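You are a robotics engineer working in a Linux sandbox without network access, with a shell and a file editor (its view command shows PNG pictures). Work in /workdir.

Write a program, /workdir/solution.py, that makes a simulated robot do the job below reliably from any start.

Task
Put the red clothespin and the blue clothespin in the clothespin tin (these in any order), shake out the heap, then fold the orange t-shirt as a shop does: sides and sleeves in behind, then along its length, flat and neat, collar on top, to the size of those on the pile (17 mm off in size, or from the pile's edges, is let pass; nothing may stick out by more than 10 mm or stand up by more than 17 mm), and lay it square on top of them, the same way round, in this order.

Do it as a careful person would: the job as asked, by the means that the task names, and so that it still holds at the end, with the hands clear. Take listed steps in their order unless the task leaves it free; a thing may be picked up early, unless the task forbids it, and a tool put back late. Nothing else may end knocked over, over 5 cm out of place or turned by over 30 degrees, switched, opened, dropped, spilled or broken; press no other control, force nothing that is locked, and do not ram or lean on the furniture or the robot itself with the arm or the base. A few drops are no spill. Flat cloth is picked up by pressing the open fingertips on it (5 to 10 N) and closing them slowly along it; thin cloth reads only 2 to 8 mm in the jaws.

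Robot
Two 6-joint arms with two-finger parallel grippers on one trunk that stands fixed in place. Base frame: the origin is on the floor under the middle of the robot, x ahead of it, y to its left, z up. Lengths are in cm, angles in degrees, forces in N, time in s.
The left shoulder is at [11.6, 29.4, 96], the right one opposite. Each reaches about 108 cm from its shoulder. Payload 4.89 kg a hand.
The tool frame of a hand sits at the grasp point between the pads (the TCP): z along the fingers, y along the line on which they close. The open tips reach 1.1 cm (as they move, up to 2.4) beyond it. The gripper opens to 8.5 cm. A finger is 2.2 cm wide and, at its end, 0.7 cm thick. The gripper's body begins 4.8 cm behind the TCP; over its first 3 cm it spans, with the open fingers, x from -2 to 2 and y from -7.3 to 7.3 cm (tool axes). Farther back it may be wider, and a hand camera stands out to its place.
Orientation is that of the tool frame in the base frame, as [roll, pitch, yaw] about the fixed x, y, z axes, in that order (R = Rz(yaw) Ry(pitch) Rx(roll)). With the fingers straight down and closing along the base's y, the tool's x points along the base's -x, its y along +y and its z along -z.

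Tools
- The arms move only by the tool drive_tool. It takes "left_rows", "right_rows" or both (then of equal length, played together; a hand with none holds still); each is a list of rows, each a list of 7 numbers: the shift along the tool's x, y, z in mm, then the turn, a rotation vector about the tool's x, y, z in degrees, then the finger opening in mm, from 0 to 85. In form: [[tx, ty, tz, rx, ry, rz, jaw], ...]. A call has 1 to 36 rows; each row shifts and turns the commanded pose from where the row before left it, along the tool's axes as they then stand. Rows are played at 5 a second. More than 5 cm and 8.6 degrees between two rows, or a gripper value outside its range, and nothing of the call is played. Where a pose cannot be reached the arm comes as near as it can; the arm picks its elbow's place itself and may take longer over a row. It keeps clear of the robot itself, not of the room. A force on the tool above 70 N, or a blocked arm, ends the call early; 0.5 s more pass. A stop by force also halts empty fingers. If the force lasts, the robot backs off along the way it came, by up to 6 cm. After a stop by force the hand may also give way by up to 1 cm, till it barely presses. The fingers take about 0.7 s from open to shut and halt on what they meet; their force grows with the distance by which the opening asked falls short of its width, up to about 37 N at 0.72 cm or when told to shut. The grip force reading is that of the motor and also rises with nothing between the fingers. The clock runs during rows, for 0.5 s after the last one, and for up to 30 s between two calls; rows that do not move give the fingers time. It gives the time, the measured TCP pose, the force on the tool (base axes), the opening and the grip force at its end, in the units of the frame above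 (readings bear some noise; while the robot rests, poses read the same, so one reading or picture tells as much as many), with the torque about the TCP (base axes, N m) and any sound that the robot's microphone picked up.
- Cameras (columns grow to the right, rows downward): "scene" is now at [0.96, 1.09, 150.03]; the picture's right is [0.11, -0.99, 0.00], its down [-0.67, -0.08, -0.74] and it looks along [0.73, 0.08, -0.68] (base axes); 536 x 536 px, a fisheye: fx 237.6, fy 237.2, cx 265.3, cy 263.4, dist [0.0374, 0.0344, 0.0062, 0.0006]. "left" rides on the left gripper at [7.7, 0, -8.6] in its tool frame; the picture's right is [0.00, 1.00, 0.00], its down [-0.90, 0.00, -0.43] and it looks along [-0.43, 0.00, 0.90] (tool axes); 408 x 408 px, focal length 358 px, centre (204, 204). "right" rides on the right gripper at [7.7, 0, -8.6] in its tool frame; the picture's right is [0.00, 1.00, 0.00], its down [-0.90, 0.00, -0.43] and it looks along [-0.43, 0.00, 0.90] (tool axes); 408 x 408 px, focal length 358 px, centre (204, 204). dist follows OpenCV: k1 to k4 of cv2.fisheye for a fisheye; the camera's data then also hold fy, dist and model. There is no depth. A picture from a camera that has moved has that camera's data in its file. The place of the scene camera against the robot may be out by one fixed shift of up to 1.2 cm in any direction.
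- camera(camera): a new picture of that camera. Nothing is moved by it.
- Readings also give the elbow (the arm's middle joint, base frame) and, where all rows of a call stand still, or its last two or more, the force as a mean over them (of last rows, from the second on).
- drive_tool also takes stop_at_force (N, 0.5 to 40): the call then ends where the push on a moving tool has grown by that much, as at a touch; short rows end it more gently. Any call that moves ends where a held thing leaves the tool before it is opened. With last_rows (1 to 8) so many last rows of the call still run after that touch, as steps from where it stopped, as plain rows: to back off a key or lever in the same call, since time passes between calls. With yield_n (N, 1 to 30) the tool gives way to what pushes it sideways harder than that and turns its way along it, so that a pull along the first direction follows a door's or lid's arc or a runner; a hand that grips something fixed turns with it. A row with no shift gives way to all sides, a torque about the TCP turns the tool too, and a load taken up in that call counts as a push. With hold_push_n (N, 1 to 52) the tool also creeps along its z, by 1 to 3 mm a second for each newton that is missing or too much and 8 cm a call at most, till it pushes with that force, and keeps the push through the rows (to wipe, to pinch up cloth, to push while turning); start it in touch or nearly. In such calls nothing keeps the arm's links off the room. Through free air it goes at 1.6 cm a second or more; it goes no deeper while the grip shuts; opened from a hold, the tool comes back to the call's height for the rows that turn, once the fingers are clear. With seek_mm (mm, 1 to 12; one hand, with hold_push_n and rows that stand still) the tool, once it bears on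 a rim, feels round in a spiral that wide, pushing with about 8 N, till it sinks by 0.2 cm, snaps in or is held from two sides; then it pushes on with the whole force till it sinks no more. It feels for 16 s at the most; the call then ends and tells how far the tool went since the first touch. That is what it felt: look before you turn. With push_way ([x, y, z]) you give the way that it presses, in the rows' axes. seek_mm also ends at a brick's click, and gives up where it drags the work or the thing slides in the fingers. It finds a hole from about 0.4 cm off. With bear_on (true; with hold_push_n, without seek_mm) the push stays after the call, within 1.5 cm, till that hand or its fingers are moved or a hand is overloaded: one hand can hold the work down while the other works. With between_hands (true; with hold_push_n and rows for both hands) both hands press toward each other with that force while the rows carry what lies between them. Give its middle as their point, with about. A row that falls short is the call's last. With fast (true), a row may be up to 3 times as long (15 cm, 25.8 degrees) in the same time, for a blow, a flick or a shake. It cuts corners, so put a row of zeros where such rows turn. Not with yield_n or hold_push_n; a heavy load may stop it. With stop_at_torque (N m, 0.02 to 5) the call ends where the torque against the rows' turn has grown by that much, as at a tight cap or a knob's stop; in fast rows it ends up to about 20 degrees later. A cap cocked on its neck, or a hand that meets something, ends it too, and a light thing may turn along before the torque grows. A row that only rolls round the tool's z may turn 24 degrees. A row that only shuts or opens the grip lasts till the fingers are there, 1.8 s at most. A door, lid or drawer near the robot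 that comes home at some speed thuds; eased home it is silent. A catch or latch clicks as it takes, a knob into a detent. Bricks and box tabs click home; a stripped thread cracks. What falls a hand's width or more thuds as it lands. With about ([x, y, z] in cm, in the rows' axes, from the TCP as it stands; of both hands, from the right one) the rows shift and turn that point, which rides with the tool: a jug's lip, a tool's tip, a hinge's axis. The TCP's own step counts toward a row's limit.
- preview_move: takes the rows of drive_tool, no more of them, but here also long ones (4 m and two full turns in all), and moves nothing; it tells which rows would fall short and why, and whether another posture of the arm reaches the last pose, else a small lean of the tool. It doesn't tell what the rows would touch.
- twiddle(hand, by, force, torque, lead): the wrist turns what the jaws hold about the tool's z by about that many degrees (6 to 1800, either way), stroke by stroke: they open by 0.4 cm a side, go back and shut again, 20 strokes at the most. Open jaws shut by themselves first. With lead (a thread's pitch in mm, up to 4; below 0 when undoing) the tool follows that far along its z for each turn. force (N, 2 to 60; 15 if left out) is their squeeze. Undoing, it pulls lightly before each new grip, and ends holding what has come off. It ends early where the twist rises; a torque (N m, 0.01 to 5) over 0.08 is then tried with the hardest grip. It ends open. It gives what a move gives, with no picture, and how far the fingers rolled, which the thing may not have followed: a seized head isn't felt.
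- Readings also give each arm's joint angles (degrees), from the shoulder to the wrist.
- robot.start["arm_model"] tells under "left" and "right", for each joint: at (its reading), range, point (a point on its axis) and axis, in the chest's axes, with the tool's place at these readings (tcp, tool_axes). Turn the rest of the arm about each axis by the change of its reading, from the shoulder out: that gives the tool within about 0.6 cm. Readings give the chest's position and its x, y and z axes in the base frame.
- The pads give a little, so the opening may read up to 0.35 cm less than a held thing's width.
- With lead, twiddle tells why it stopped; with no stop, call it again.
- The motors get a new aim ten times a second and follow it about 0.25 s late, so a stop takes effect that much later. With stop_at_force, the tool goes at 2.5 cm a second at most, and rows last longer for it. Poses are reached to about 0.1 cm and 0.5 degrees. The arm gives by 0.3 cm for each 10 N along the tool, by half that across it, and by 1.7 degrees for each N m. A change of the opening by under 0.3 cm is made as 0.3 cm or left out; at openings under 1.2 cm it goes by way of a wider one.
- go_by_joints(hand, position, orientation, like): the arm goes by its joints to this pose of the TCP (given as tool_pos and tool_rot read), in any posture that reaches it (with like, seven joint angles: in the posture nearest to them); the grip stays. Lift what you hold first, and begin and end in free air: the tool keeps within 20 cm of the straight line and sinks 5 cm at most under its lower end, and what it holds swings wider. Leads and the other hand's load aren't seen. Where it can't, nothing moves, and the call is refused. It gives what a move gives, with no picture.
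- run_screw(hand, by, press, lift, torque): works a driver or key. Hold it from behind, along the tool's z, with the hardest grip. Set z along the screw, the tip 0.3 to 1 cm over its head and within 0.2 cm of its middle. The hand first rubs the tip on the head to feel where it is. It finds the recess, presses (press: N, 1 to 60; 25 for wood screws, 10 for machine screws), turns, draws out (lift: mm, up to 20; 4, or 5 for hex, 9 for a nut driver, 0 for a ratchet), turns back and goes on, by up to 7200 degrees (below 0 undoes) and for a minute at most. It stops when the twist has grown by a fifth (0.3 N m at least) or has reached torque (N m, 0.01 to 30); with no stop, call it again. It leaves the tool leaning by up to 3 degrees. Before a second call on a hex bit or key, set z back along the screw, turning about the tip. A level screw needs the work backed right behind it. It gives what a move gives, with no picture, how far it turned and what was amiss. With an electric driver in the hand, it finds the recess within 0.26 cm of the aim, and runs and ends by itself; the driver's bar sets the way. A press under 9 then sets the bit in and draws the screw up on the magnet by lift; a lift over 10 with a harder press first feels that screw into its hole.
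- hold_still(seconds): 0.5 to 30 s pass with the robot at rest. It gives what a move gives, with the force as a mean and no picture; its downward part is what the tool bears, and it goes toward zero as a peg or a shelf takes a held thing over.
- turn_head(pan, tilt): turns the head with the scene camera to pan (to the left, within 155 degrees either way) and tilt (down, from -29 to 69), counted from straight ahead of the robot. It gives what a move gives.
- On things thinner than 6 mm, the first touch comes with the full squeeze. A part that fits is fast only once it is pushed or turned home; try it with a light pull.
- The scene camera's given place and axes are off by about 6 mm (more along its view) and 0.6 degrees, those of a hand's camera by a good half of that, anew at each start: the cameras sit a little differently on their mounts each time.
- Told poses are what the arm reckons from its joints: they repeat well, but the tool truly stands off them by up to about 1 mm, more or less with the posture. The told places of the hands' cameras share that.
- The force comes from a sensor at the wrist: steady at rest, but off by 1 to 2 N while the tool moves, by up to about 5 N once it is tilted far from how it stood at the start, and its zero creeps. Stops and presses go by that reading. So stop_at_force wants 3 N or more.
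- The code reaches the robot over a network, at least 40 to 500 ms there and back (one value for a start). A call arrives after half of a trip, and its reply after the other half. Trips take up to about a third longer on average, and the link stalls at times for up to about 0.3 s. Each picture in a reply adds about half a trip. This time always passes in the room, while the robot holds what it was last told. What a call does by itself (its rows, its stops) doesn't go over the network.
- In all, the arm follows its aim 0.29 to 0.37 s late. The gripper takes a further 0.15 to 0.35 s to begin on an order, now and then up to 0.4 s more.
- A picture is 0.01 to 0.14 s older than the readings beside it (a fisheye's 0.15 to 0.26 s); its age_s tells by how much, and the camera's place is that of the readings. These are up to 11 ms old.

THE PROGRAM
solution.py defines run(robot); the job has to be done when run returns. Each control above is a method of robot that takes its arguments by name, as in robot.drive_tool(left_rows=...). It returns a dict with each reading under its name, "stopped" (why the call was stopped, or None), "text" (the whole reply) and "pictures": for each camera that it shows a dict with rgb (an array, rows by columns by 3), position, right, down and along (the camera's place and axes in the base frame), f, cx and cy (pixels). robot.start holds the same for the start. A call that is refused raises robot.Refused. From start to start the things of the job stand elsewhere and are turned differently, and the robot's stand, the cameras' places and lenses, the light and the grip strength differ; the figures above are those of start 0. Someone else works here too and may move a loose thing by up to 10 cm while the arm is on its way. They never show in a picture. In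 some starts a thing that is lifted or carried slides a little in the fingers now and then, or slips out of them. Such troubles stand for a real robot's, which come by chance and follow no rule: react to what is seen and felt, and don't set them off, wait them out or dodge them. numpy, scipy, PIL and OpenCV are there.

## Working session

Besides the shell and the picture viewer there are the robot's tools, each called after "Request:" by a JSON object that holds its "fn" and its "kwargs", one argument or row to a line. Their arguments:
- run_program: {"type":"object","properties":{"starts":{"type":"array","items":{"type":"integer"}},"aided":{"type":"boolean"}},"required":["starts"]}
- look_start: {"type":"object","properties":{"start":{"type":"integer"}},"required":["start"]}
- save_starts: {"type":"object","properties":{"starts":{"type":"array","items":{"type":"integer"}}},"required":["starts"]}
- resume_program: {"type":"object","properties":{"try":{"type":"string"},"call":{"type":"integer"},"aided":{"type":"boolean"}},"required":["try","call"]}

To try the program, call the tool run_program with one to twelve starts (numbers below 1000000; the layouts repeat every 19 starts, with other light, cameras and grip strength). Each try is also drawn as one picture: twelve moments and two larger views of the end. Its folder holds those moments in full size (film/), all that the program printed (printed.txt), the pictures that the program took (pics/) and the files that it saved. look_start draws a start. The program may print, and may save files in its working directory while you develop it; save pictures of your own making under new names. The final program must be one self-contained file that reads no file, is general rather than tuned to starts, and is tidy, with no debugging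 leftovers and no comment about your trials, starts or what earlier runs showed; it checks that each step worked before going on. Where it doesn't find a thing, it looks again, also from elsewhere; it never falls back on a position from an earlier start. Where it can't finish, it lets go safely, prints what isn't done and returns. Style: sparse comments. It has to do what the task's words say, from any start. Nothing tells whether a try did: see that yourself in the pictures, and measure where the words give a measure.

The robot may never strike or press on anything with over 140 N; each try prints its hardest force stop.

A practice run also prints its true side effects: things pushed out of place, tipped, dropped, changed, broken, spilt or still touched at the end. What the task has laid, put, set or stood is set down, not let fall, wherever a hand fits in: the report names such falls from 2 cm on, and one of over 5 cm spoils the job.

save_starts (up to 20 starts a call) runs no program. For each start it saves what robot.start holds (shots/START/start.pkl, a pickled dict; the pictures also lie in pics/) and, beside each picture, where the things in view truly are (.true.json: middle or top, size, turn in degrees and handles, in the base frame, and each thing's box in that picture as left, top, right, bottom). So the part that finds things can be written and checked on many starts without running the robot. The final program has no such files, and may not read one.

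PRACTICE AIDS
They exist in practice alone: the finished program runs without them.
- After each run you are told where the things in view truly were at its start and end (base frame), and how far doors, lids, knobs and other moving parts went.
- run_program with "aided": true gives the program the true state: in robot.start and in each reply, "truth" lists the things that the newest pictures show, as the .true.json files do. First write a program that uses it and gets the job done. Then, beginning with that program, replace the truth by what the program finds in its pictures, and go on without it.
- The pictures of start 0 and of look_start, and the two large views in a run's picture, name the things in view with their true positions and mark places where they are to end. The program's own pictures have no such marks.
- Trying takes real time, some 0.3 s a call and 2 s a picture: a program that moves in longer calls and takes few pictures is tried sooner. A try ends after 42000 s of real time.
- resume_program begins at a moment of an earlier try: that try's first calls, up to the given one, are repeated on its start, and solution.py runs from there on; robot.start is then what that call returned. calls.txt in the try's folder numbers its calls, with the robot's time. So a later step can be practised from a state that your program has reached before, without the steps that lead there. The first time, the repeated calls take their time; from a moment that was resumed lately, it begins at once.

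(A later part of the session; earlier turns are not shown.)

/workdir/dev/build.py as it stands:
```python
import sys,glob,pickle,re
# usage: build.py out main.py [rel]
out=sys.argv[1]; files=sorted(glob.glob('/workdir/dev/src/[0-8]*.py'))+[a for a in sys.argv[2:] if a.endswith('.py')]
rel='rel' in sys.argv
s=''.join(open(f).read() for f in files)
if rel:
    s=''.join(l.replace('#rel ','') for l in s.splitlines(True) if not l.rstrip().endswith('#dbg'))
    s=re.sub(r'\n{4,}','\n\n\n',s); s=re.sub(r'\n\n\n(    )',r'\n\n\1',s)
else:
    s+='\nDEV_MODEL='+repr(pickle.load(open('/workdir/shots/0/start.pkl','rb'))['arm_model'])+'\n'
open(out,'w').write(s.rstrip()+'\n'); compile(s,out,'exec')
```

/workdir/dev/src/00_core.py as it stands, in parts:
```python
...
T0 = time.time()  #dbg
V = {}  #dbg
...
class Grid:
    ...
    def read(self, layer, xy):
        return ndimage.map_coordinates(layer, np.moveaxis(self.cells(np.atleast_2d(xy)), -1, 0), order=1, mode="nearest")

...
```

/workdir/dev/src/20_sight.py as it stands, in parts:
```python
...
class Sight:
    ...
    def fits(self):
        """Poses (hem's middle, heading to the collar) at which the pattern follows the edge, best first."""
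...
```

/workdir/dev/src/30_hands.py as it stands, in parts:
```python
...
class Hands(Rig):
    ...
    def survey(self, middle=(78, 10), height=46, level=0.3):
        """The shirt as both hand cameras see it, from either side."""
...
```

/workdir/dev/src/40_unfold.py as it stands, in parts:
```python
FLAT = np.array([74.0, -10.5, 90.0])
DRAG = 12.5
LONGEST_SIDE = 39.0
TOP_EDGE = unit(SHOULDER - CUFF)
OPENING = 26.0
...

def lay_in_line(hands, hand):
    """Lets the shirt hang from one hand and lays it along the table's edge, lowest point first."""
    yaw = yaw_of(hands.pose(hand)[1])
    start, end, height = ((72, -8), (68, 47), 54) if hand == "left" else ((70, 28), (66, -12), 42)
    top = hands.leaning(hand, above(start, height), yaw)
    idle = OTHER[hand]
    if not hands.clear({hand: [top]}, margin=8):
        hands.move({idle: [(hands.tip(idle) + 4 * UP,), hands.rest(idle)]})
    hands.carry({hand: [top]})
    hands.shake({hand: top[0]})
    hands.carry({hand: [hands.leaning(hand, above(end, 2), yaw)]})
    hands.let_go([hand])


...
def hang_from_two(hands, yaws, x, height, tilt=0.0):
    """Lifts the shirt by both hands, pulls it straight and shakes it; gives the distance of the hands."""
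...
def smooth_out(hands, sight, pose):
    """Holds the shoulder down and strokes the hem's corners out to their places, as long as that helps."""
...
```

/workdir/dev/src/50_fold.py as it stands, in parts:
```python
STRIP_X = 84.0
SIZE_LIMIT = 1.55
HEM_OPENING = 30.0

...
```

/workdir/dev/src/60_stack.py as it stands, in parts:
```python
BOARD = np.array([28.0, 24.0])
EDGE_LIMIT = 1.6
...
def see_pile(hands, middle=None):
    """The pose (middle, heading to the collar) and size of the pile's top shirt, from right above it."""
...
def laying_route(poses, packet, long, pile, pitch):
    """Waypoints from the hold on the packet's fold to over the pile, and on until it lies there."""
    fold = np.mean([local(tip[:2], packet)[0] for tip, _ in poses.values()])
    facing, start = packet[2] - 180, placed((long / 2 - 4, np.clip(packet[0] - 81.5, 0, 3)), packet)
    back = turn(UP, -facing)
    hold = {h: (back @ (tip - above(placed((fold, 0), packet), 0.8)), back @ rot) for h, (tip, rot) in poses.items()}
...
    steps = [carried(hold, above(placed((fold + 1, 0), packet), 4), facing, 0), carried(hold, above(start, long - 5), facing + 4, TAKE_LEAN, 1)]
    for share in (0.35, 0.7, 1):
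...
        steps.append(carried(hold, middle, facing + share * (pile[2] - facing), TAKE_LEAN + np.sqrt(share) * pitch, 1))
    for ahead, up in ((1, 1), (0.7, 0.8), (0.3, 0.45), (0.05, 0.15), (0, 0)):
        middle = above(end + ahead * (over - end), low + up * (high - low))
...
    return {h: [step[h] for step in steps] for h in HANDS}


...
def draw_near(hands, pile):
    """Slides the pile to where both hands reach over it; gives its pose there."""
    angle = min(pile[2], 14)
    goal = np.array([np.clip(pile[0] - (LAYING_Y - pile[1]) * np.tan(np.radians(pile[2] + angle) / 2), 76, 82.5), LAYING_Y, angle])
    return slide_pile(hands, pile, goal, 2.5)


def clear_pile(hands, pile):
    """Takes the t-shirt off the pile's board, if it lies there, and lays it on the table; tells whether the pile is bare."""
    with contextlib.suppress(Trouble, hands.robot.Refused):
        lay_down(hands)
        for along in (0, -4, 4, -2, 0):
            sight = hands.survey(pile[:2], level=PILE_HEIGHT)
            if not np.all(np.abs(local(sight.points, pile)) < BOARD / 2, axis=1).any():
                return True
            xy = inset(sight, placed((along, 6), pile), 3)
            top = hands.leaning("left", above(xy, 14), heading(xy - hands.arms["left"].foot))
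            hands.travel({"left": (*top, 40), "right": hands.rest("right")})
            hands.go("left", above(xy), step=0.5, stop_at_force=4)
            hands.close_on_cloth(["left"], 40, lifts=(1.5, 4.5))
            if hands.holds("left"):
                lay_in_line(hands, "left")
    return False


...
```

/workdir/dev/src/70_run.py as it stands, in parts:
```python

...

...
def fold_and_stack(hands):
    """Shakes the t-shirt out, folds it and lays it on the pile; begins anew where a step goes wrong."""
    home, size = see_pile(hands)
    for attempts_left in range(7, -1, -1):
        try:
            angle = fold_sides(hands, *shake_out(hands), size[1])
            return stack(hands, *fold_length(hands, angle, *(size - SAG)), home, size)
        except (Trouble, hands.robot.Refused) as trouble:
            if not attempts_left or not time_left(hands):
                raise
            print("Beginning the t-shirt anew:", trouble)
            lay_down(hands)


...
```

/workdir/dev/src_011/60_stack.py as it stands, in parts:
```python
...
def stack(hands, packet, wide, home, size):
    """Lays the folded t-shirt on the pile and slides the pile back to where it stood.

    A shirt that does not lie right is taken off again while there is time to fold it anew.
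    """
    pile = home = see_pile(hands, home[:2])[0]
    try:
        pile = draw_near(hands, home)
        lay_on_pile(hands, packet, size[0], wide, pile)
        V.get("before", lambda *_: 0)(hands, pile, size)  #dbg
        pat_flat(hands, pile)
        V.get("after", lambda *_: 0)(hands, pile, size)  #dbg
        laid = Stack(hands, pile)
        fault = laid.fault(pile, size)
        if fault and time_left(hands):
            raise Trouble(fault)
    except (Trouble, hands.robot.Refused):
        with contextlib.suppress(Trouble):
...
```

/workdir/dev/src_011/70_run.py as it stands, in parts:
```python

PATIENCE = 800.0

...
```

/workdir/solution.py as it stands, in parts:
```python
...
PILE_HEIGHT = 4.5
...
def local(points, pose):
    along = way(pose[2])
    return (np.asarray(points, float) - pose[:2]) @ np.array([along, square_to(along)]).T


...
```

```bash
cd /workdir/dev; python3 - <<'EOF'
import re,glob
for f in glob.glob('src/*.py'):
    L=open(f).read().splitlines(True)
    L=[l if l.rstrip().endswith('#dbg') else re.sub(r'V\.get\("\w+", (\([^()]*\)|[^()]*)\)',r'\1',l) for l in L]
    open(f,'w').write(''.join(L))
def sub(f,a,b):
    s=open(f).read(); assert s.count(a)==1,(f,a,s.count(a)); open(f,'w').write(s.replace(a,b))
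sub('src/60_stack.py','long / 2 - 2.5 + 3.0','long / 2 + 0.5')
sub('src/70_run.py','PATIENCE = 800.0','PATIENCE = 1500.0')
EOF
grep -n "V\.get\|V\[" src/*.py | grep -v "#dbg"; git -C /workdir status 2>/dev/null | head -1; diff <(cat src_011/*.py) <(cat src/*.py) | grep '^>' | cut -c1-170 | head -120; cat sim.py | head -60
```

```text
>             level = max(underside(rot, 26), underside(last, 26)) + 0.3
>         starts = {h: self.pressed(h, PINCH_FORCE - 1 if shifts[h].any() else PINCH_FORCE + 2) for h in poses}
> LONGEST_SIDE = 39.0
>     tilt = 8
>     if span > LONGEST_SIDE:
>     x, slant, eased = FLAT[0] + 12.6, 14, max(span - 1.5, min(span, 30))
>         sizes = {side: np.linalg.norm(lack) for side, lack in lacks.items() if 1.2 < np.linalg.norm(lack) < worth[side]}
>             pull = lack + 1.2 * unit(spots["right"] - spots["left"])
>         spent = moves[-1:] == ["turn"] or moves[-1:] == ["spread"] and np.linalg.norm(held[0] - held[1]) > LONGEST_SIDE
>             again = spent and np.linalg.norm((cuff + hem) / 2 - np.mean(held, 0)) < 12
>     tips = sorted(tips_of(sight), key=lambda tip: -sum(np.linalg.norm(tip - xy) for xy in held or [sight.middle]))
>     ends = sorted((tips[0], max(tips, key=lambda tip: np.linalg.norm(tip - tips[0]))), key=lambda xy: -xy[1])
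>     worn = moves[-3:] == ["spread"] * 3 or moves[-2:] == ["spread", "failed"]
>     if len(moves) > 1 and not worn and np.linalg.norm(ends[0] - ends[1]) > (34 if moves[-1] == "line" else 27) and in_reach(grips):
>     grips = next(filter(in_reach, ({h: tip_grip(sight, tip, depth)} for h in HANDS for tip in tips)), None)
>     for _ in range(18):
>         places += [places[-1] + np.r_[(run + more) * inward, rise] for more, rise in ((0, -0.4), (0.5, 5))]
>         leans = [lean_of(rot) + share * (-35 * inward - lean_of(rot)) for share in [*shares, 1, 1]]
>     inward, depth = -side * square_to(unit(end - start)), 1.2
>         return fold_route(hands, poses, shifts, start, inward, 1.9 + 0.25 * side, 0.8, 10, 3.5)
>     hands.pinch(poses, 23, both(0.5 * inward), still=both(inward))
>     marks, widths = np.array([0, 40.0]), width + np.array((-3.1, -0.6))
>     if np.any(np.abs(edge + widths / 2) > (3.5, 3.0)):
>                 yield 2 * abs(tilt - 8) + 0.7 * abs(lean) + abs(yaw), (tip, rot), balls
>     if abs(wide - width) > SIZE_LIMIT + 0.4:
>         spots[hand], shifts[hand] = placed((hem + 1.6, across), strip), -0.5 * max(hem - 0.6, 0) * inward
>         return fold_route(hands, poses, shifts, placed((COLLAR[0] - length, 0), strip), inward, 3.0, 6.4, 15, 1.5)
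>     if max(abs(long - length), abs(wide - width)) > SIZE_LIMIT + 1:
>         lean = Rotation.from_rotvec([-SIDE[hand] * droop * 12, -pitch, 0], degrees=True).as_matrix()
>         poses[hand] = (middle + turn(UP, facing) @ turn([0, -1, 0], pitch) @ tip, turn(UP, facing) @ lean @ turn(UP, SIDE[hand] * droop * 10) @ rot)
>     end, over = placed((BITE - long / 2, 0), pile), placed((long / 2 + 0.5, 0), pile)
>     low, high = PILE_HEIGHT + 1.8, PILE_HEIGHT + long - BITE - 1.5
>         middle = above(start + share * (over - start), high + 4.4)
>         steps.append(carried(hold, middle, pile[2], TAKE_LEAN + pitch + 8 * (1 - up), min(0.2 + 1.5 * up, 1)))
>     half = wide / 2 - 3.6
>     """Presses the t-shirt down gently with open fingers, down its middle and along its sides."""
>     pats = [(along, 0, 90) for along in (6.5, 1, -5)] + [(-3, 7, 0), (2, 7, 0), (2, -7, 0), (-3, -7, 0)]
>     plans = [hands.plan_pinch({"right": (placed(spot, pile), pile[2] + across, 45)}) for *spot, across in pats]
>         self.fold, _, width = squared(self.sight.edge, near[2])
>         collar_end = Sight(self.pictures, PILE_HEIGHT + 0.8).edge  # it lies lower than the rest
>         self.size = np.array([local(collar_end, self.fold)[:, 0].max(), width])
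> def slide_pile(hands, pile, goal, leeway, laid=None):
>     """Pushes the pile on its board until it is seen at the goal; gives its pose there.
> 
>     Once the t-shirt is laid on it, that shows how the pile moves.
>     """
>     first = pile
>         if laid is None:
>             pile = see_pile(hands, goal[:2])[0]
>         else:
>             shirt = Stack(hands, goal).pose
>             pile = np.r_[placed(local(first[:2], laid.pose), shirt), shirt[2] + first[2] - laid.pose[2]]
>     return slide_pile(hands, pile, goal, 2.5)
>     """Takes the t-shirt off the pile's board, if it lies there, and lays it on the table; tells whether the pile is bare."""
>     with contextlib.suppress(Trouble, hands.robot.Refused):
>         lay_down(hands)
>         for along in (0, -4, 4, -2, 0):
>             sight = hands.survey(pile[:2], level=PILE_HEIGHT)
>             if not np.all(np.abs(local(sight.points, pile)) < BOARD / 2, axis=1).any():
>                 return True
>             xy = inset(sight, placed((along, 6), pile), 3)
>             top = hands.leaning("left", above(xy, 14), heading(xy - hands.arms["left"].foot))
>             hands.travel({"left": (*top, 40), "right": hands.rest("right")})
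>             hands.go("left", above(xy), step=0.5, stop_at_force=4)
>             hands.close_on_cloth(["left"], 40, lifts=(1.5, 4.5))
>             if hands.holds("left"):
>                 lay_in_line(hands, "left")
>     return False
>     home = see_pile(hands, home[:2])[0]
>     pile, laid = draw_near(hands, home), None
>         fault = V.get("after", lambda *_: 0)(hands, pile, size) or fault  #dbg
>     except (Trouble, hands.robot.Refused) as trouble:
>         fault = str(trouble)
>     if fault and (laid is None or time_left(hands)):
>         laid = None if clear_pile(hands, pile) else Stack(hands, pile)
>         pile = pile if laid else see_pile(hands, pile[:2])[0]
>     slide_pile(hands, pile, home, 1.2, laid)
> PATIENCE = 1500.0
# sim.py exp.py state seeds...   runs experiment(robot,k) in the stand-in on two cores
import sys,os,time,glob,shutil,traceback
os.environ['OMP_NUM_THREADS']=os.environ['OPENBLAS_NUM_THREADS']='1'
sys.path.insert(0,'/workdir/dev'); os.system('python3 /workdir/dev/build.py /workdir/dev/sol.py')
from world import *
from multiprocessing import Pool
src=open('/workdir/dev/sol.py').read()+open(sys.argv[1]).read(); open('/tmp/simsrc.py','w').write(src); OUTD=os.environ.get('OUT','/tmp/m')
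def one(k):
    G={}; exec(compile(src,'/tmp/simsrc.py','exec'),G); d=OUTD+'/start%d'%k; shutil.rmtree(d,ignore_errors=True); os.makedirs(d); os.chdir(d); sys.stdout=open('log.txt','w',buffering=1); t=time.time()
    w=World(k,**eval('dict(%s)'%sys.argv[2])); w.film=bool(os.environ.get('FILM'))
    try: r=G['experiment'](w,k)
    except Exception as e: traceback.print_exc(file=sys.stdout); r='EXC '+repr(e)+' @'+'>'.join(f.name for f in traceback.extract_tb(e.__traceback__)[2:])
    np.save('end.npy',w.c.pos); cv2.imwrite('end.png',w.view(eye=w.c.pos.mean(0)+[-22,-10,42],at=w.c.pos.mean(0),size=400,f=1.0)[...,::-1])
    if w.film and w.frames:
        F=w.frames[::max(1,-(-len(w.frames)//48))]; ims=[cv2.putText(w.view(P,a,size=240,**eval(os.environ.get("VIEW","{}"))),'%.1f'%t,(3,12),0,.4,(255,255,0)) for t,P,a in F]; ims+=[ims[0]*0]*(-len(ims)%8)
        cv2.imwrite('film.png',np.vstack([np.hstack(ims[i:i+8]) for i in range(0,len(ims),8)])[...,::-1])
    print(k,'t%.0f busy%.0f real%.0f grips%d'%(w.t,w.busy,time.time()-t,w.grips),r,str(w.notes)[:300],file=sys.stderr)
with Pool(2) as p: p.map(one,[int(a) for a in sys.argv[3:]],1)
```

```bash
cd /workdir/dev; python3 - <<'EOF'
def sub(f,a,b):
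    s=open(f).read(); assert s.count(a)==1,(f,a,s.count(a)); open(f,'w').write(s.replace(a,b))
f='src/60_stack.py'
sub(f,'''    home = see_pile(hands, home[:2])[0]
    pile, laid = draw_near(hands, home), None
    try:
''','''    pile = home = see_pile(hands, home[:2])[0]
    laid = None
    try:
        pile = draw_near(hands, home)
''')
sub(f,'lay_in_line(hands, "left")','lay_in_line(hands, "left", 16)')
f='src/40_unfold.py'
sub(f,'def lay_in_line(hands, hand):','def lay_in_line(hands, hand, aside=0):')
sub(f,'((72, -8), (68, 47), 54)','((72, aside - 8), (68, 47), 54)')
sub(f,'''    tilt = 8
    span = hang_from_two(hands, yaws, 68, 48, tilt)''','''    tilt = 8.0
    span = hang_from_two(hands, yaws, 68, 48, tilt)''')
sub(f,'    for _ in range(18):\n','    while hands.now["t"] < LAST_FOLD:\n')
sub(f,'DRAG = 12.5\n','DRAG = 12.5\nLAST_FOLD = 1800.0\n')
f='src/50_fold.py'
sub(f,'width + np.array((-3.1, -0.6))','width - TAPER')
sub(f,'> (3.5, 3.0))','> SKEW_LIMIT)')
sub(f,'SIZE_LIMIT = 1.55\n','TAPER = np.array([3.1, 0.6])\nSKEW_LIMIT = np.array([3.5, 3.0])\nSIZE_LIMIT = 1.55\n')
f='src/70_run.py'
sub(f,'PATIENCE = 1500.0','PATIENCE = 1300.0')
sub(f,'''    home, size = see_pile(hands)
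    for attempts_left in range(7, -1, -1):
''','''    for attempts_left in range(7, -1, -1):
        home, size = see_pile(hands)
''')
EOF
cat > e6.py <<'EOF'


def after(h, pile, size):
    if V.pop("cleartest", 0):
        V["wall"] = min(V["wall"], time.time() - T0 + 1500); V["retry_wall"] = time.time() - T0 + 1200
        return "clear test"


whole_job = run


def experiment(robot, k):
    V.update(dict(wall=8000, retry_wall=8000, after=after, cleartest=k % 4 == 0)); print(V)
    whole_job(robot)
EOF
cat > e7.py <<'EOF'
import os
exec(open('/workdir/dev/e6.py').read())
def experiment(robot, k):
    V.update(dict(after=after, cleartest=k % 4 == 2)); V.update(eval(os.environ.get('VV','{}')))
    globals().update(PATIENCE=50 if k % 4 != 2 else 330, LAST_FOLD=200, SIZE_LIMIT=6, EDGE_LIMIT=6, SKEW_LIMIT=6)
    if k % 2: globals()['lies_flat'] = lambda *a: True
    else:
        real = shake_out
        def quick(h):
            globals()['shake_out'] = real
            s = h.survey(); return smooth_out(h, s, s.fits()[0][1])
        globals()['shake_out'] = quick
    whole_job(robot)
    return robot.pile
EOF
timeout 550 python3 sim.py e7.py "state='ready',pins_done=True,bend=.9,kc=.12,ky=.15,th=.38" 6 8; for k in 6 8; do grep -v "drive\|jaws\|shot\|text:" /tmp/m/start$k/log.txt | tail -22 | cut -c1-170; echo; done; cd ../runs; python3 /tmp/sc.py 011_start3[26789] 011_start4* | cut -c1-220
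```

```text
LAY {'left': [([88.7, 12.2, 78.2], [4.0, 22.0], -176), ([86.4, 16.6, 91.6], [-9.0, -1.0], -164), ([89.8, 8.2, 102.1], [10.0, -30.0], -135), ([91.9, -0.9, 102.1], [37.0, -
SIGHT 44 372 True stack 22.1 x 20.0
HUMP 5497 [1.1 2.  2.7 4.5 5.4]
STACK [22.1 20. ] [22.4 19.1] [-1.4  0.2] 0.9 [[-1.4, 0.6], [-1.1, -0.4], [-1.7, 0.9], [-1.4, -0.1]] out 0.2 hump 3.1 None
HUMP 5497 [1.1 2.  2.7 4.5 5.4]
Traceback (most recent call last):
  File "/workdir/dev/sim.py", line 11, in one
    try: r=G['experiment'](w,k)
           ~~~~~~~~~~~~~~~^^^^^
  File "/tmp/simsrc.py", line 1792, in experiment
    whole_job(robot)
    ~~~~~~~~~^^^^^^^
  File "/tmp/simsrc.py", line 1771, in run
    step(hands)
    ~~~~^^^^^^^
  File "/tmp/simsrc.py", line 1757, in fold_and_stack
    return stack(hands, *fold_length(hands, angle, *(size - SAG)), home, size)
  File "/tmp/simsrc.py", line 1732, in stack
    fault = V.get("after", lambda *_: 0)(hands, pile, size) or fault  #dbg
            ~~~~~~~~~~~~~~~~~~~~~~~~~~~~^^^^^^^^^^^^^^^^^^^
  File "<string>", line 5, in after
KeyError: 'wall'

SIGHT 22 690 True 
STRIP [ 84.9 -11.4  93.9] 42.68550116379631 17.776511831035222 [array([0.027, 7.95 ]), array([-0.032, -7.475])]
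   hem left 0.8 -6.6
   hem right 1.1 7.3
SIGHT 22 690 True length
GRAB left [[-12, 1], [-7, 1]]
GRAB right [[8, 1]]
FOLD {'left': [([89.9, -9.5, 76.1], [3.0, -48.0], 94), ([89.5, -4.6, 83.4], [-7.0, -46.0], 94), ([88.7, 7.2, 87.4], [-7.0, -51.0], 94), ([87.9, 19.0, 83.4], [-7.0, -47.0]
SIGHT 30 370 True 
SIGHT 30 370 True packet 21.8 x 19.1
PACKET [83.2  9.3 94.9] [ 8.6 -8.5]
PILE [ 83.25 -37.48] -16.9 21.7 18.2 None
PILE [ 82.63 -16.92] -16.9 21.7 18.2 None
TAKE 0 34 -6 52 4.947622150462363
GRAB left [[-4, 17], [-13, 17], [-15, 23], [-5, 23]]
GRAB right [[5, 18], [13, 18]]
LAY {'left': [([88.1, 12.9, 78.2], [4.0, 22.0], -176), ([86.1, 17.3, 91.6], [-9.0, -1.0], -164), ([90.0, 6.3, 102.1], [6.0, -31.0], -144), ([93.0, -5.0, 102.1], [28.0, -3
SIGHT 44 359 True stack 22.5 x 19.7
HUMP 3389 [0.5 1.7 2.1 2.4 5.4]
STACK [22.5 19.7] [22.5 18.9] [-2.   0.2] -4.8 [[-1.1, 1.5], [-2.8, 0.7], [-1.2, -0.4], [-2.8, -1.2]] out 0.3 hump 1.5 None
HUMP 3389 [0.5 1.7 2.1 2.4 5.4]
SIGHT 46 362 True stack 22.6 x 19.8

32 HUMP 6725 [2.  2.3 2.9 3.  3.2] STACK [23.2 18.9] [22.6 18.8] [ 0.2 -0.6] 0.1 [[-0.1, -0.6], [-0.1, -0.7], [0.5, -0.5], [0.5, -0.6]] out 0.2 hump 1.0 3.3 None
32 HUMP 6823 [2.1 2.4 2.9 3.2 3.3] STACK [23.2 18.9] [22.6 18.8] [ 0.1 -0.6] -0.2 [[-0.1, -0.5], [-0.2, -0.6], [0.5, -0.6], [0.4, -0.7]] out 0.2 hump 1.1 3.2 None
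36 HUMP 7143 [2.  2.7 3.2 3.3 5.3] STACK [23.2 18.8] [22.6 18.8] [0.5 0. ] -0.8 [[0.3, 0.2], [0.1, 0.2], [1.0, -0.2], [0.7, -0.1]] out 0.2 hump 1.0 3.6 None
36 HUMP 7170 [2.  2.6 3.  3.3 5.4] STACK [23.3 18.7] [22.6 18.8] [ 0.6 -0. ] -0.9 [[0.3, 0.1], [0.1, 0.2], [1.1, -0.3], [0.8, -0.1]] out 0.2 hump 1.0 3.5 None
37 HUMP 6780 [1.7 2.7 3.  3.3 3.3] STACK [23.5 18.8] [22.7 18.9] [ 0.6 -0.1] 0.3 [[0.2, -0.2], [0.3, -0.1], [1.0, -0.0], [1.1, 0.0]] out 0.2 hump 1.2 3.5 None
37 HUMP 6929 [1.8 2.6 2.9 3.2 3.2] STACK [23.4 18.8] [22.7 18.9] [ 0.7 -0.1] 0.6 [[0.2, -0.3], [0.4, -0.2], [0.9, -0.0], [1.1, 0.1]] out 0.2 hump 1.1 3.5 None
38 HUMP 4865 [2.1 2.7 3.  3.  3. ] STACK [21.7 17.9] [22.9 19.1] [-0.1 -0.3] 3.8 [[-0.1, -1.6], [1.1, -0.4], [-1.3, -0.2], [-0.1, 1.1]] out 0.2 hump 0.5 3.2 None
38 HUMP 5077 [2.1 2.6 2.7 2.7 2.9] STACK [21.8 18. ] [22.9 19.1] [-0.1 -0.3] 3.5 [[-0.0, -1.5], [1.1, -0.4], [-1.2, -0.2], [-0.1, 1.0]] out 0.1 hump 0.4 3.2 None
39 HUMP 6471 [2.3 2.9 3.3 3.5 3.6] STACK [22.1 17.8] [22.4 18.6] [ 0.1 -0. ] 1.7 [[0.0, -0.8], [0.5, 0.1], [-0.3, -0.1], [0.2, 0.7]] out 0.1 hump 1.0 3.6 None
39 HUMP 6544 [2.1 2.6 2.9 3.2 3.2] STACK [22.2 17.8] [22.4 18.6] [ 0.1 -0.1] 1.9 [[-0.1, -0.8], [0.5, -0.0], [-0.3, -0.1], [0.3, 0.7]] out 0.1 hump 0.9 3.2 None
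40 HUMP 5530 [2.3 2.9 3.6 3.8 5.4] STACK [22.3 17.1] [22.4 18.7] [-0.1 -0.2] 2.8 [[-0.4, -1.5], [0.4, 0.1], [-0.5, -0.4], [0.3, 1.2]] out 0.3 hump 1.2 3.7 the t-shirt is not folded to size
40 HUMP 5645 [2.1 2.7 3.2 3.2 5.4] STACK [22.2 17.2] [22.4 18.7] [-0.  -0.1] 2.8 [[-0.4, -1.4], [0.5, 0.1], [-0.6, -0.3], [0.3, 1.2]] out 0.3 hump 0.9 3.3 None
41 HUMP 6007 [2.3 2.9 3.3 3.5 3.6] STACK [22.8 18.6] [22.7 19. ] [-0.1  0.3] -1.3 [[0.1, 0.3], [-0.3, 0.7], [0.2, -0.2], [-0.2, 0.2]] out 0.3 hump 0.9 3.4 None
41 HUMP 6206 [2.1 2.6 3.  3.2 3.2] STACK [23.  18.7] [22.7 19. ] [-0.   0.3] -1.1 [[0.0, 0.4], [-0.3, 0.6], [0.3, -0.1], [-0.0, 0.2]] out 0.3 hump 0.9 3.4 None
42 HUMP 6813 [2.  2.6 3.  3.2 3.3] STACK [23.1 18.6] [22.7 19. ] [-0.1  0.4] 3.5 [[-0.8, -0.5], [0.3, -0.1], [-0.4, 0.9], [0.7, 1.3]] out 0.2 hump 1.1 3.3 None
42 HUMP 7051 [1.7 2.3 2.7 2.7 2.9] STACK [23.2 18.6] [22.7 19. ] [-0.1  0.4] 3.6 [[-0.9, -0.6], [0.3, -0.2], [-0.4, 0.9], [0.8, 1.3]] out 0.2 hump 0.7 3.2 None8 t168 busy36 real33 grips8 (array([ 82.98335174, -37.4003379 ]), -107.0) []
6 t148 busy36 real33 grips8 EXC KeyError('wall') @run>fold_and_stack>stack>after []
```

```bash
cd /workdir/dev; sed -i 's/V.update(dict(after=after, cleartest=k % 4 == 2))/V.update(dict(wall=9999, after=after, cleartest=k % 4 == 2))/; s/LAST_FOLD=200/LAST_FOLD=400/' e7.py; timeout 550 python3 sim.py e7.py "state='ready',pins_done=True,bend=.9,kc=.12,ky=.15,th=.38" 6 10; for k in 6 10; do grep -v "drive\|jaws\|shot\|text:\|   side\|HUMP" /tmp/m/start$k/log.txt | sed -n '/^STACK/,$p' | cut -c1-150; echo; done
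```

```text
STACK [22.1 20. ] [22.4 19.1] [-1.4  0.2] 0.9 [[-1.4, 0.6], [-1.1, -0.4], [-1.7, 0.9], [-1.4, -0.1]] out 0.2 hump 3.1 None
SIGHT 46 370 True 
  stopped: stopped in row 20 (left hand): the force on the tool changed by as much as was asked
GRAB left [[-6, 32], [-15, 30]]
SIGHT 48 178 False 
PILE [ 82.52 -17.02] 7.0 21.8 18.3 None
PILE [ 87.39 -29.92] 7.0 21.7 18.3 None
Beginning the t-shirt anew: clear test
PILE [ 87.39 -29.91] 7.0 21.7 18.3 None
SIGHT 54 358 True 
SIGHT 54 358 True line
GRAB left [[25, 29], [16, 1]]
SIGHT 56 372 True 
SIGHT 56 372 True line
GRAB left [[-8, 36], [-13, 39], [-18, 36], [-12, 33]]
SIGHT 58 441 True 
SIGHT 58 441 True spread
GRAB left [[-7, 42], [-20, 35]]
GRAB right [[15, 0]]
  stopped: stopped in row 11 (right hand): the force on the tool changed by as much as was asked
SPAN 42.64722578899623
SIGHT 60 501 True 
SIGHT 60 501 True spread
GRAB left [[24, 32]]
GRAB right [[16, 3], [12, 0]]
  stopped: stopped in row 6 (right hand): the force on the tool changed by as much as was asked
SPAN 30.65509179599278
SIGHT 62 825 True 
SIGHT 62 825 True side
CROSSED -167
GRAB left [[-16, 6], [-13, 1]]
GRAB right [[-12, 40], [-17, 37]]
  stopped: stopped in row 6 (right hand): the force on the tool changed by as much as was asked
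SPAN 30.286254623114978
LAID False 52.2 False
SIGHT 65 968 True 
   place? [70.7 -8.4 76.2] [1.4 1.5] 0.66 2.3600000000000003 False
SIGHT 65 968 True spread
GRAB left [[-10, 0], [-16, 4]]
GRAB right [[15, 35]]
  stopped: stopped in row 5 (right hand): the force on the tool changed by as much as was asked
SPAN 41.5201653434417
SIGHT 67 657 True 
SIGHT 67 657 True spread
GRAB left [[-25, 31]]
GRAB right [[15, 38], [18, 34]]
  stopped: stopped in row 6 (right hand): the force on the tool changed by as much as was asked
SPAN 37.73085632445416
SIGHT 69 1051 True 
SIGHT 69 1051 True spread
GRAB left [[-24, 32], [-23, 27]]
GRAB right [[16, 1]]
  stopped: stopped in row 2 (right hand): the force on the tool changed by as much as was asked
SPAN 45.59305446611899
SIGHT 71 691 True 
SIGHT 71 691 True line
GRAB left [[25, 29]]
Not done: folding the t-shirt onto the pile (the t-shirt did not come to lie open)

STACK [21.5 21.3] [22.4 19. ] [-0.5 -0. ] 1.2 [[-0.3, 0.9], [0.2, -1.4], [-1.2, 1.4], [-0.7, -1.0]] out 0.3 hump 4.6 None
SIGHT 46 388 True 
  stopped: stopped in row 20 (left hand): the force on the tool changed by as much as was asked
GRAB left [[-10, 29]]
SIGHT 48 203 False 
PILE [ 76.   -17.03] 12.0 21.8 18.3 None
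PILE [ 78.63 -29.93] 12.0 21.8 18.3 None
Beginning the t-shirt anew: clear test
PILE [ 78.61 -29.93] 12.0 21.7 18.3 None
SIGHT 54 368 True 
SIGHT 54 368 True line
MISSED ['left']
MISSED ['left']
GRAB left [[-14, 29]]
SIGHT 56 349 True 
SIGHT 56 349 True line
GRAB left [[25, 29]]
SIGHT 58 438 True 
SIGHT 58 438 True spread
GRAB left [[22, 26], [23, 33]]
GRAB right [[-16, 4]]
  stopped: stopped in row 6 (right hand): the force on the tool changed by as much as was asked
SPAN 42.386553707613714
SIGHT 60 728 True 
SIGHT 60 728 True spread
GRAB left [[22, 26]]
GRAB right [[-17, 34]]
  stopped: stopped in row 6 (right hand): the force on the tool changed by as much as was asked
SPAN 37.36548047385348
SIGHT 62 786 True 
SIGHT 62 786 True spread
GRAB left [[23, 27], [23, 33]]
GRAB right [[-12, 3]]
  stopped: stopped in row 4 (right hand): the force on the tool changed by as much as was asked
SPAN 40.05945224045736
SIGHT 64 560 True 
SIGHT 64 560 True line
GRAB left [[-20, 35]]
SIGHT 66 419 True 
SIGHT 66 419 True spread
GRAB left [[-22, 29]]
GRAB right [[16, 4], [10, 0]]
  stopped: stopped in row 8 (right hand): the force on the tool changed by as much as was asked
SPAN 42.47678191728033
SIGHT 68 829 True 
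SIGHT 68 829 True spread
GRAB left [[-24, 32]]
GRAB right [[18, 36]]
  stopped: stopped in row 5 (right hand): the force on the tool changed by as much as was asked
SPAN 36.78391222655197
SIGHT 70 985 True 
SIGHT 70 985 True spread
GRAB left [[-25, 31], [-19, 33], [-20, 28]]
GRAB right [[12, 0]]
  stopped: stopped in row 4 (right hand): the force on the tool changed by as much as was asked
SPAN 42.90430656074346
Not done: folding the t-shirt onto the pile (the t-shirt did not come to lie open)
10 t408 busy167 real98 grips24 (array([ 78.52174977, -29.92348865]), -78.0) []
6 t417 busy183 real107 grips24 (array([ 87.19095518, -29.92378013]), -83.0) []
```

```bash
cd /workdir/dev; python3 - <<'EOF'
def sub(f,a,b):
    s=open(f).read(); assert s.count(a)==1,(f,a,s.count(a)); open(f,'w').write(s.replace(a,b))
f='src/60_stack.py'
sub(f,'''def clear_pile(hands, pile):''','''def cloth_on_board(hands, pile):
    """The sight of the t-shirt if any of it lies on the pile's board, or None."""
    with contextlib.suppress(Trouble):
        sight = hands.survey(pile[:2], level=PILE_HEIGHT)
        if np.all(np.abs(local(sight.points, pile)) < BOARD / 2, axis=1).any():
            return sight
    return None


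def clear_pile(hands, pile):''')
sub(f,'''            sight = hands.survey(pile[:2], level=PILE_HEIGHT)
            if not np.all(np.abs(local(sight.points, pile)) < BOARD / 2, axis=1).any():
                return True
''','''            sight = cloth_on_board(hands, pile)
            if sight is None:
                return True
''')
EOF
timeout 550 python3 sim.py e7.py "state='ready',pins_done=True,bend=.9,kc=.12,ky=.15,th=.38" 2 4; grep -v "drive\|jaws\|shot\|text:\|   side\|HUMP" /tmp/m/start2/log.txt | sed -n '/^STACK/,$p' | cut -c1-150 | head -12; cp -r src src_012; cd ..; python3 dev/build.py solution.py dev/e6.py dev/devmain.py; python3 dev/build.py /tmp/rel.py rel; python3 -m pyflakes /tmp/rel.py 2>&1 | head
```

```text
STACK [21.1 19.6] [22.6 19.1] [-1.8  0.9] 1.9 [[-1.3, 0.8], [-0.7, 0.2], [-2.8, 1.5], [-2.2, 0.9]] out 0.5 hump 2.7 None
SIGHT 46 350 True 
  stopped: stopped in row 20 (left hand): the force on the tool changed by as much as was asked
GRAB left [[-8, 33]]
SIGHT 48 192 False 
PILE [ 76.12 -17.01] 2.7 21.8 18.4 None
PILE [ 75.83 -34.61] 2.8 21.9 18.4 None
Beginning the t-shirt anew: clear test
PILE [ 75.82 -34.6 ] 2.9 21.8 18.4 None
SIGHT 54 328 True 
SIGHT 54 328 True line
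GRAB left [[6, 4]]
python3.13: No module named pyflakes
4 t169 busy36 real33 grips8 (array([ 84.45440268, -39.50478728]), -89.0) []
2 t419 busy182 real103 grips25 (array([ 75.87689072, -34.60744173]), -87.0) []
```

Request:
{"fn": "run_program", "kwargs": {
  "starts": [43,44,45,46,47,48,49,50,51,52,53,54],
  "aided": true
}}

```text
start 43: the program ran to its end; ended at 425 s after 190 calls; force stops 0; side effects: none; picture: runs/012_start43/film.png
truly, at the start (base frame, cm): red clothespin middle [67.6, 41.5, 74.7], turned -91.0 degrees; clothespin tin inside top [89.1, 46.5, 74.4], turned -83.0 degrees; blue clothespin middle [71.8, 37.8, 74.7], turned -87.0 degrees; orange t-shirt middle [85.4, 2.6, 76.8], its own corners (two of the hem, then the upper outer ends) [[83.9, 9.0, 74.2], [77.7, 2.3, 74.2], [76.8, -1.7, 74.1], [90.5, 10.4, 74.1]], the middle of its top edge [88.3, -7.2, 74.2], 20% lying open; clothespin tin middle [89.1, 46.5, 76.5], turned -83.0 degrees
truly, at the end (base frame, cm): blue clothespin middle [90.6, 46.5, 75.1], turned -93.0 degrees; orange t-shirt middle [86.8, 10.1, 74.5], its own corners (two of the hem, then the upper outer ends) [[96.3, -11.1, 74.2], [74.8, -7.8, 74.2], [63.0, 14.6, 75.2], [110.1, 21.6, 74.1]], the middle of its top edge [85.1, 27.1, 74.4], 88% lying open; folded blue t-shirt middle [87.1, -39.0, 77.9], turned -92.0 degrees; folded yellow t-shirt middle [86.9, -38.9, 75.8], turned -94.0 degrees; laundry board middle [86.8, -38.7, 74.4], turned -93.0 degrees

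start 44: the program ran to its end; ended at 368 s after 145 calls; force stops 0; side effects: none; picture: runs/012_start44/film.png
truly, at the start (base frame, cm): red clothespin middle [67.1, 37.8, 74.7], turned -72.0 degrees; blue clothespin middle [72.0, 39.0, 74.7], turned -91.0 degrees; orange t-shirt middle [85.4, 0.4, 76.8], its own corners (two of the hem, then the upper outer ends) [[85.9, -6.2, 74.2], [93.1, -0.5, 74.2], [94.6, 3.3, 74.1], [79.2, -6.5, 74.1]], the middle of its top edge [84.1, 10.5, 74.2], 20% lying open; clothespin tin middle [87.0, 43.4, 76.5], turned -87.0 degrees
truly, at the end (base frame, cm): red clothespin middle [85.6, 43.8, 75.1], turned -85.0 degrees; blue clothespin middle [88.3, 43.6, 75.1], turned -90.0 degrees; orange t-shirt middle [83.7, 10.9, 75.4], its own corners (two of the hem, then the upper outer ends) [[75.1, -3.9, 74.2], [74.1, -6.1, 74.2], [79.7, 2.8, 74.1], [89.7, 17.3, 78.7]], the middle of its top edge [85.0, 25.3, 74.3], 46% lying open; clothespin tin middle [87.0, 43.4, 76.5], turned -87.0 degrees; folded blue t-shirt middle [87.2, -29.9, 77.9], turned -83.0 degrees

start 45: the program ran to its end; ended at 626 s after 284 calls; force stops 0; side effects: none; picture: runs/012_start45/film.png
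truly, at the start (base frame, cm): red clothespin middle [66.1, 38.4, 74.7], turned -79.0 degrees; clothespin tin inside top [84.1, 44.1, 74.4], turned -65.0 degrees; blue clothespin middle [73.7, 40.4, 74.7], turned -89.0 degrees; orange t-shirt middle [85.5, 0.4, 76.8], its own corners (two of the hem, then the upper outer ends) [[86.0, -6.1, 74.2], [93.1, -0.3, 74.2], [94.6, 3.5, 74.1], [79.4, -6.6, 74.1]], the middle of its top edge [83.9, 10.5, 74.2], 20% lying open; clothespin tin middle [84.1, 44.1, 76.5], turned -65.0 degrees
truly, at the end (base frame, cm): blue clothespin middle [85.6, 44.2, 75.1], turned -92.0 degrees; orange t-shirt middle [67.1, 34.8, 75.9], its own corners (two of the hem, then the upper outer ends) [[63.7, 19.9, 74.1], [65.1, 18.5, 74.2], [76.4, 23.9, 74.4], [63.5, 39.4, 74.1]], the middle of its top edge [72.2, 41.1, 75.1], 31% lying open; clothespin tin middle [84.1, 44.1, 76.5], turned -65.0 degrees

start 46: the program ran to its end; ended at 540 s after 228 calls; force stops 0; side effects: none; picture: runs/012_start46/film.png
truly, at the start (base frame, cm): red clothespin middle [66.3, 40.5, 74.7], turned -99.0 degrees; blue clothespin middle [72.8, 39.0, 74.7], turned -84.0 degrees; orange t-shirt middle [85.7, 2.5, 76.8], its own corners (two of the hem, then the upper outer ends) [[85.9, 9.1, 74.2], [78.1, 4.2, 74.2], [76.2, 0.6, 74.1], [92.6, 8.8, 74.1]], the middle of its top edge [86.0, -7.6, 74.2], 21% lying open
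truly, at the end (base frame, cm): blue clothespin middle [92.9, 43.1, 75.1], turned -91.0 degrees; orange t-shirt middle [82.4, -37.3, 80.2], its own corners (two of the hem, then the upper outer ends) [[93.3, -34.1, 79.5], [90.6, -40.0, 79.9], [87.2, -34.0, 80.2], [83.2, -41.5, 80.3]], the middle of its top edge [93.3, -40.7, 79.1], 28% lying open; folded blue t-shirt middle [83.4, -37.9, 77.9], turned -105.0 degrees; folded yellow t-shirt middle [83.3, -37.6, 75.8], turned -107.0 degrees; laundry board middle [83.3, -37.5, 74.4], turned -106.0 degrees

start 47: the program ran to its end; ended at 115 s after 75 calls; force stops 0; side effects: none; picture: runs/012_start47/film.png
truly, at the start (base frame, cm): red clothespin middle [66.1, 42.3, 74.7], turned -66.0 degrees; blue clothespin middle [74.2, 38.4, 74.7], turned -92.0 degrees; orange t-shirt middle [84.6, 2.1, 76.8], its own corners (two of the hem, then the upper outer ends) [[78.7, 5.0, 74.2], [80.0, -4.1, 74.2], [82.4, -7.3, 74.1], [81.8, 10.9, 74.1]], the middle of its top edge [94.0, -1.9, 74.2], 20% lying open
truly, at the end (base frame, cm): red clothespin middle [87.1, 44.4, 75.1], turned -90.0 degrees; clothespin tin inside top [88.4, 44.3, 74.4], turned -113.0 degrees; blue clothespin middle [89.9, 44.3, 75.1], turned -91.0 degrees; orange t-shirt middle [84.6, 2.1, 76.8], its own corners (two of the hem, then the upper outer ends) [[78.7, 5.0, 74.2], [80.0, -4.1, 74.2], [82.4, -7.3, 74.1], [81.8, 10.9, 74.1]], the middle of its top edge [94.0, -1.9, 74.2], 20% lying open; folded blue t-shirt middle [79.6, -41.9, 77.9], turned -103.0 degrees; folded yellow t-shirt middle [79.4, -41.8, 75.8], turned -105.0 degrees; laundry board middle [79.4, -41.6, 74.4], turned -104.0 degrees;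 clothespin tin middle [88.4, 44.3, 76.5], turned -113.0 degrees

start 48: the program ran to its end; ended at 570 s after 270 calls; force stops 0; side effects: none; picture: runs/012_start48/film.png
truly, at the start (base frame, cm): red clothespin middle [68.2, 43.9, 74.7], turned -79.0 degrees; clothespin tin inside top [87.2, 45.6, 74.4], turned -113.0 degrees; blue clothespin middle [74.8, 38.3, 74.7], turned -85.0 degrees; orange t-shirt middle [85.3, 0.4, 76.8], its own corners (two of the hem, then the upper outer ends) [[85.1, -6.2, 74.2], [92.9, -1.3, 74.2], [94.8, 2.3, 74.1], [78.4, -5.8, 74.1]], the middle of its top edge [85.0, 10.6, 74.2], 20% lying open; folded blue t-shirt middle [78.5, -29.9, 77.9], turned -78.0 degrees; folded yellow t-shirt middle [78.5, -28.9, 75.8], turned -81.0 degrees; laundry board middle [78.2, -29.6, 74.4], turned -79.0 degrees; clothespin tin middle [87.2, 45.6, 76.5], turned -113.0 degrees
truly, at the end (base frame, cm): orange t-shirt middle [68.6, 37.7, 76.1], its own corners (two of the hem, then the upper outer ends) [[68.2, 28.9, 74.2], [73.2, 19.1, 75.2], [69.9, 43.9, 75.1], [73.4, 38.7, 76.1]], the middle of its top edge [74.0, 40.8, 74.8], 26% lying open; folded blue t-shirt middle [79.1, -30.1, 77.9], turned -75.0 degrees; folded yellow t-shirt middle [78.9, -29.2, 75.8], turned -78.0 degrees; laundry board middle [78.7, -29.8, 74.4], turned -77.0 degrees; clothespin tin middle [87.2, 45.6, 76.5], turned -113.0 degrees

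start 49: the program ran to its end; ended at 396 s after 164 calls; force stops 0; side effects: none; picture: runs/012_start49/film.png
truly, at the start (base frame, cm): red clothespin middle [66.3, 43.8, 74.7], turned -116.0 degrees; blue clothespin middle [72.5, 40.6, 74.7], turned -86.0 degrees; orange t-shirt middle [86.3, 0.7, 76.8], its own corners (two of the hem, then the upper outer ends) [[91.5, -3.3, 74.2], [92.0, 5.9, 74.2], [90.2, 9.5, 74.1], [87.4, -8.5, 74.1]], the middle of its top edge [77.8, 6.3, 74.2], 21% lying open
truly, at the end (base frame, cm): red clothespin middle [88.3, 39.9, 75.1], turned -89.0 degrees; clothespin tin inside top [89.6, 39.4, 74.4], turned -85.0 degrees; blue clothespin middle [91.1, 39.5, 75.1], turned -91.0 degrees; orange t-shirt middle [72.7, 10.4, 73.7], its own corners (two of the hem, then the upper outer ends) [[91.9, -8.7, 74.5], [66.4, -5.9, 74.4], [55.4, 17.9, 62.9], [95.0, 23.0, 74.1]], the middle of its top edge [69.6, 29.7, 74.2], 88% lying open; folded blue t-shirt middle [76.7, -39.9, 77.9], turned -90.0 degrees; folded yellow t-shirt middle [76.6, -39.7, 75.8], turned -93.0 degrees; laundry board middle [76.4, -39.6, 74.4], turned -92.0 degrees

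start 50: the program ran to its end; ended at 359 s after 151 calls; force stops 0; side effects: none; picture: runs/012_start50/film.png
truly, at the start (base frame, cm): red clothespin middle [65.9, 43.9, 74.7], turned -77.0 degrees; blue clothespin middle [74.5, 39.5, 74.7], turned -98.0 degrees; orange t-shirt middle [84.5, 1.9, 76.8], its own corners (two of the hem, then the upper outer ends) [[78.2, 3.9, 74.2], [81.0, -4.9, 74.2], [83.9, -7.7, 74.1], [80.3, 10.2, 74.1]], the middle of its top edge [94.4, -0.4, 74.2], 20% lying open
truly, at the end (base frame, cm): red clothespin middle [87.1, 45.2, 75.1], turned -89.0 degrees; blue clothespin middle [89.9, 45.2, 75.1], turned -92.0 degrees; orange t-shirt middle [85.4, 9.6, 74.3], its own corners (two of the hem, then the upper outer ends) [[72.5, -12.9, 75.3], [101.1, -11.3, 75.6], [109.0, 21.2, 74.2], [60.3, 18.5, 75.2]], the middle of its top edge [83.7, 28.4, 74.2], 94% lying open; folded blue t-shirt middle [80.2, -37.5, 77.9], turned -108.0 degrees; folded yellow t-shirt middle [80.0, -36.9, 75.8], turned -111.0 degrees; laundry board middle [80.0, -37.1, 74.4], turned -110.0 degrees; clothespin tin middle [88.5, 45.2, 76.5], turned -80.0 degrees

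start 51: the program ran to its end; ended at 357 s after 145 calls; force stops 0; side effects: none; picture: runs/012_start51/film.png
truly, at the start (base frame, cm): red clothespin middle [65.7, 38.1, 74.7], turned -81.0 degrees; blue clothespin middle [75.0, 39.6, 74.7], turned -82.0 degrees; orange t-shirt middle [84.4, 1.5, 76.8], its own corners (two of the hem, then the upper outer ends) [[77.9, 1.1, 74.2], [83.5, -6.1, 74.2], [87.3, -7.7, 74.1], [77.5, 7.8, 74.1]], the middle of its top edge [94.5, 2.8, 74.2], 21% lying open
truly, at the end (base frame, cm): red clothespin middle [88.2, 44.2, 75.1], turned -91.0 degrees; blue clothespin middle [91.5, 44.2, 75.1], turned -91.0 degrees; orange t-shirt middle [89.4, 11.1, 74.5], its own corners (two of the hem, then the upper outer ends) [[73.2, -8.4, 74.5], [96.5, -10.2, 75.1], [108.2, 21.9, 76.2], [65.9, 21.7, 74.2]], the middle of its top edge [91.1, 29.6, 74.2], 92% lying open; folded blue t-shirt middle [86.2, -36.6, 77.9], turned -79.0 degrees; folded yellow t-shirt middle [86.1, -35.6, 75.8], turned -82.0 degrees; laundry board middle [85.8, -36.3, 74.4], turned -81.0 degrees

start 52: the program ran to its end; ended at 465 s after 215 calls; force stops 0; side effects: none; picture: runs/012_start52/film.png
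truly, at the start (base frame, cm): red clothespin middle [67.7, 41.6, 74.7], turned -103.0 degrees; clothespin tin inside top [88.5, 42.5, 74.4], turned -114.0 degrees; blue clothespin middle [75.1, 40.6, 74.7], turned -104.0 degrees; orange t-shirt middle [84.4, 1.5, 76.8], its own corners (two of the hem, then the upper outer ends) [[77.9, 0.9, 74.2], [83.7, -6.2, 74.2], [87.5, -7.6, 74.1], [77.4, 7.6, 74.1]], the middle of its top edge [94.5, 3.1, 74.2], 20% lying open
truly, at the end (base frame, cm): orange t-shirt middle [78.8, -40.9, 80.1], its own corners (two of the hem, then the upper outer ends) [[86.5, -33.6, 79.1], [89.4, -45.4, 79.1], [82.2, -37.7, 79.4], [84.5, -41.6, 80.0]], the middle of its top edge [88.2, -33.7, 79.2], 31% lying open; folded blue t-shirt middle [79.4, -41.1, 77.9], turned -66.0 degrees; folded yellow t-shirt middle [79.1, -40.9, 75.8], turned -69.0 degrees; laundry board middle [79.0, -40.9, 74.4], turned -68.0 degrees; clothespin tin middle [88.5, 42.5, 76.5], turned -114.0 degrees

start 53: the program ran to its end; ended at 469 s after 203 calls; force stops 0; side effects: none; picture: runs/012_start53/film.png
truly, at the start (base frame, cm): red clothespin middle [68.0, 42.1, 74.7], turned -103.0 degrees; blue clothespin middle [75.0, 38.5, 74.7], turned -90.0 degrees; orange t-shirt middle [86.5, 1.9, 76.8], its own corners (two of the hem, then the upper outer ends) [[92.2, 5.2, 74.2], [83.9, 9.2, 74.2], [79.9, 8.9, 74.1], [95.5, -0.7, 74.1]], the middle of its top edge [78.0, -3.8, 74.2], 20% lying open
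truly, at the end (base frame, cm): blue clothespin middle [92.6, 40.3, 75.1], turned -93.0 degrees; orange t-shirt middle [86.7, -35.5, 80.5], its own corners (two of the hem, then the upper outer ends) [[94.0, -32.4, 79.5], [94.2, -37.8, 79.4], [88.7, -33.0, 81.0], [93.9, -33.4, 81.4]], the middle of its top edge [98.2, -33.9, 79.1], 30% lying open; folded blue t-shirt middle [87.4, -35.1, 77.9], turned -78.0 degrees; folded yellow t-shirt middle [87.4, -34.2, 75.8], turned -81.0 degrees

start 54: the program ran to its end; ended at 500 s after 207 calls; force stops 0; side effects: none; picture: runs/012_start54/film.png
truly, at the start (base frame, cm): red clothespin middle [65.3, 40.1, 74.7], turned -90.0 degrees; blue clothespin middle [72.1, 39.4, 74.7], turned -77.0 degrees; orange t-shirt middle [84.8, 0.7, 76.8], its own corners (two of the hem, then the upper outer ends) [[80.8, -4.5, 74.2], [90.0, -5.0, 74.2], [93.6, -3.2, 74.1], [75.5, -0.5, 74.1]], the middle of its top edge [90.3, 9.2, 74.2], 20% lying open
truly, at the end (base frame, cm): blue clothespin middle [87.3, 43.6, 75.1], turned -92.0 degrees; orange t-shirt middle [76.7, -39.8, 80.3], its own corners (two of the hem, then the upper outer ends) [[86.6, -37.6, 80.0], [85.6, -40.7, 80.1], [79.1, -37.2, 79.8], [79.0, -43.8, 80.8]], the middle of its top edge [87.6, -38.6, 79.2], 27% lying open; folded blue t-shirt middle [77.9, -39.9, 77.9], turned -91.0 degrees; folded yellow t-shirt middle [77.7, -39.7, 75.8], turned -94.0 degrees; laundry board middle [77.6, -39.6, 74.4], turned -92.0 degrees; clothespin tin middle [85.2, 43.5, 76.5], turned -58.0 degrees
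truly, parts that move: brown carton back bottom flap turns from 90 (shut) to 0 (open) degrees: 0 at the start, 0 to 0 on the way, 0 at the end
```

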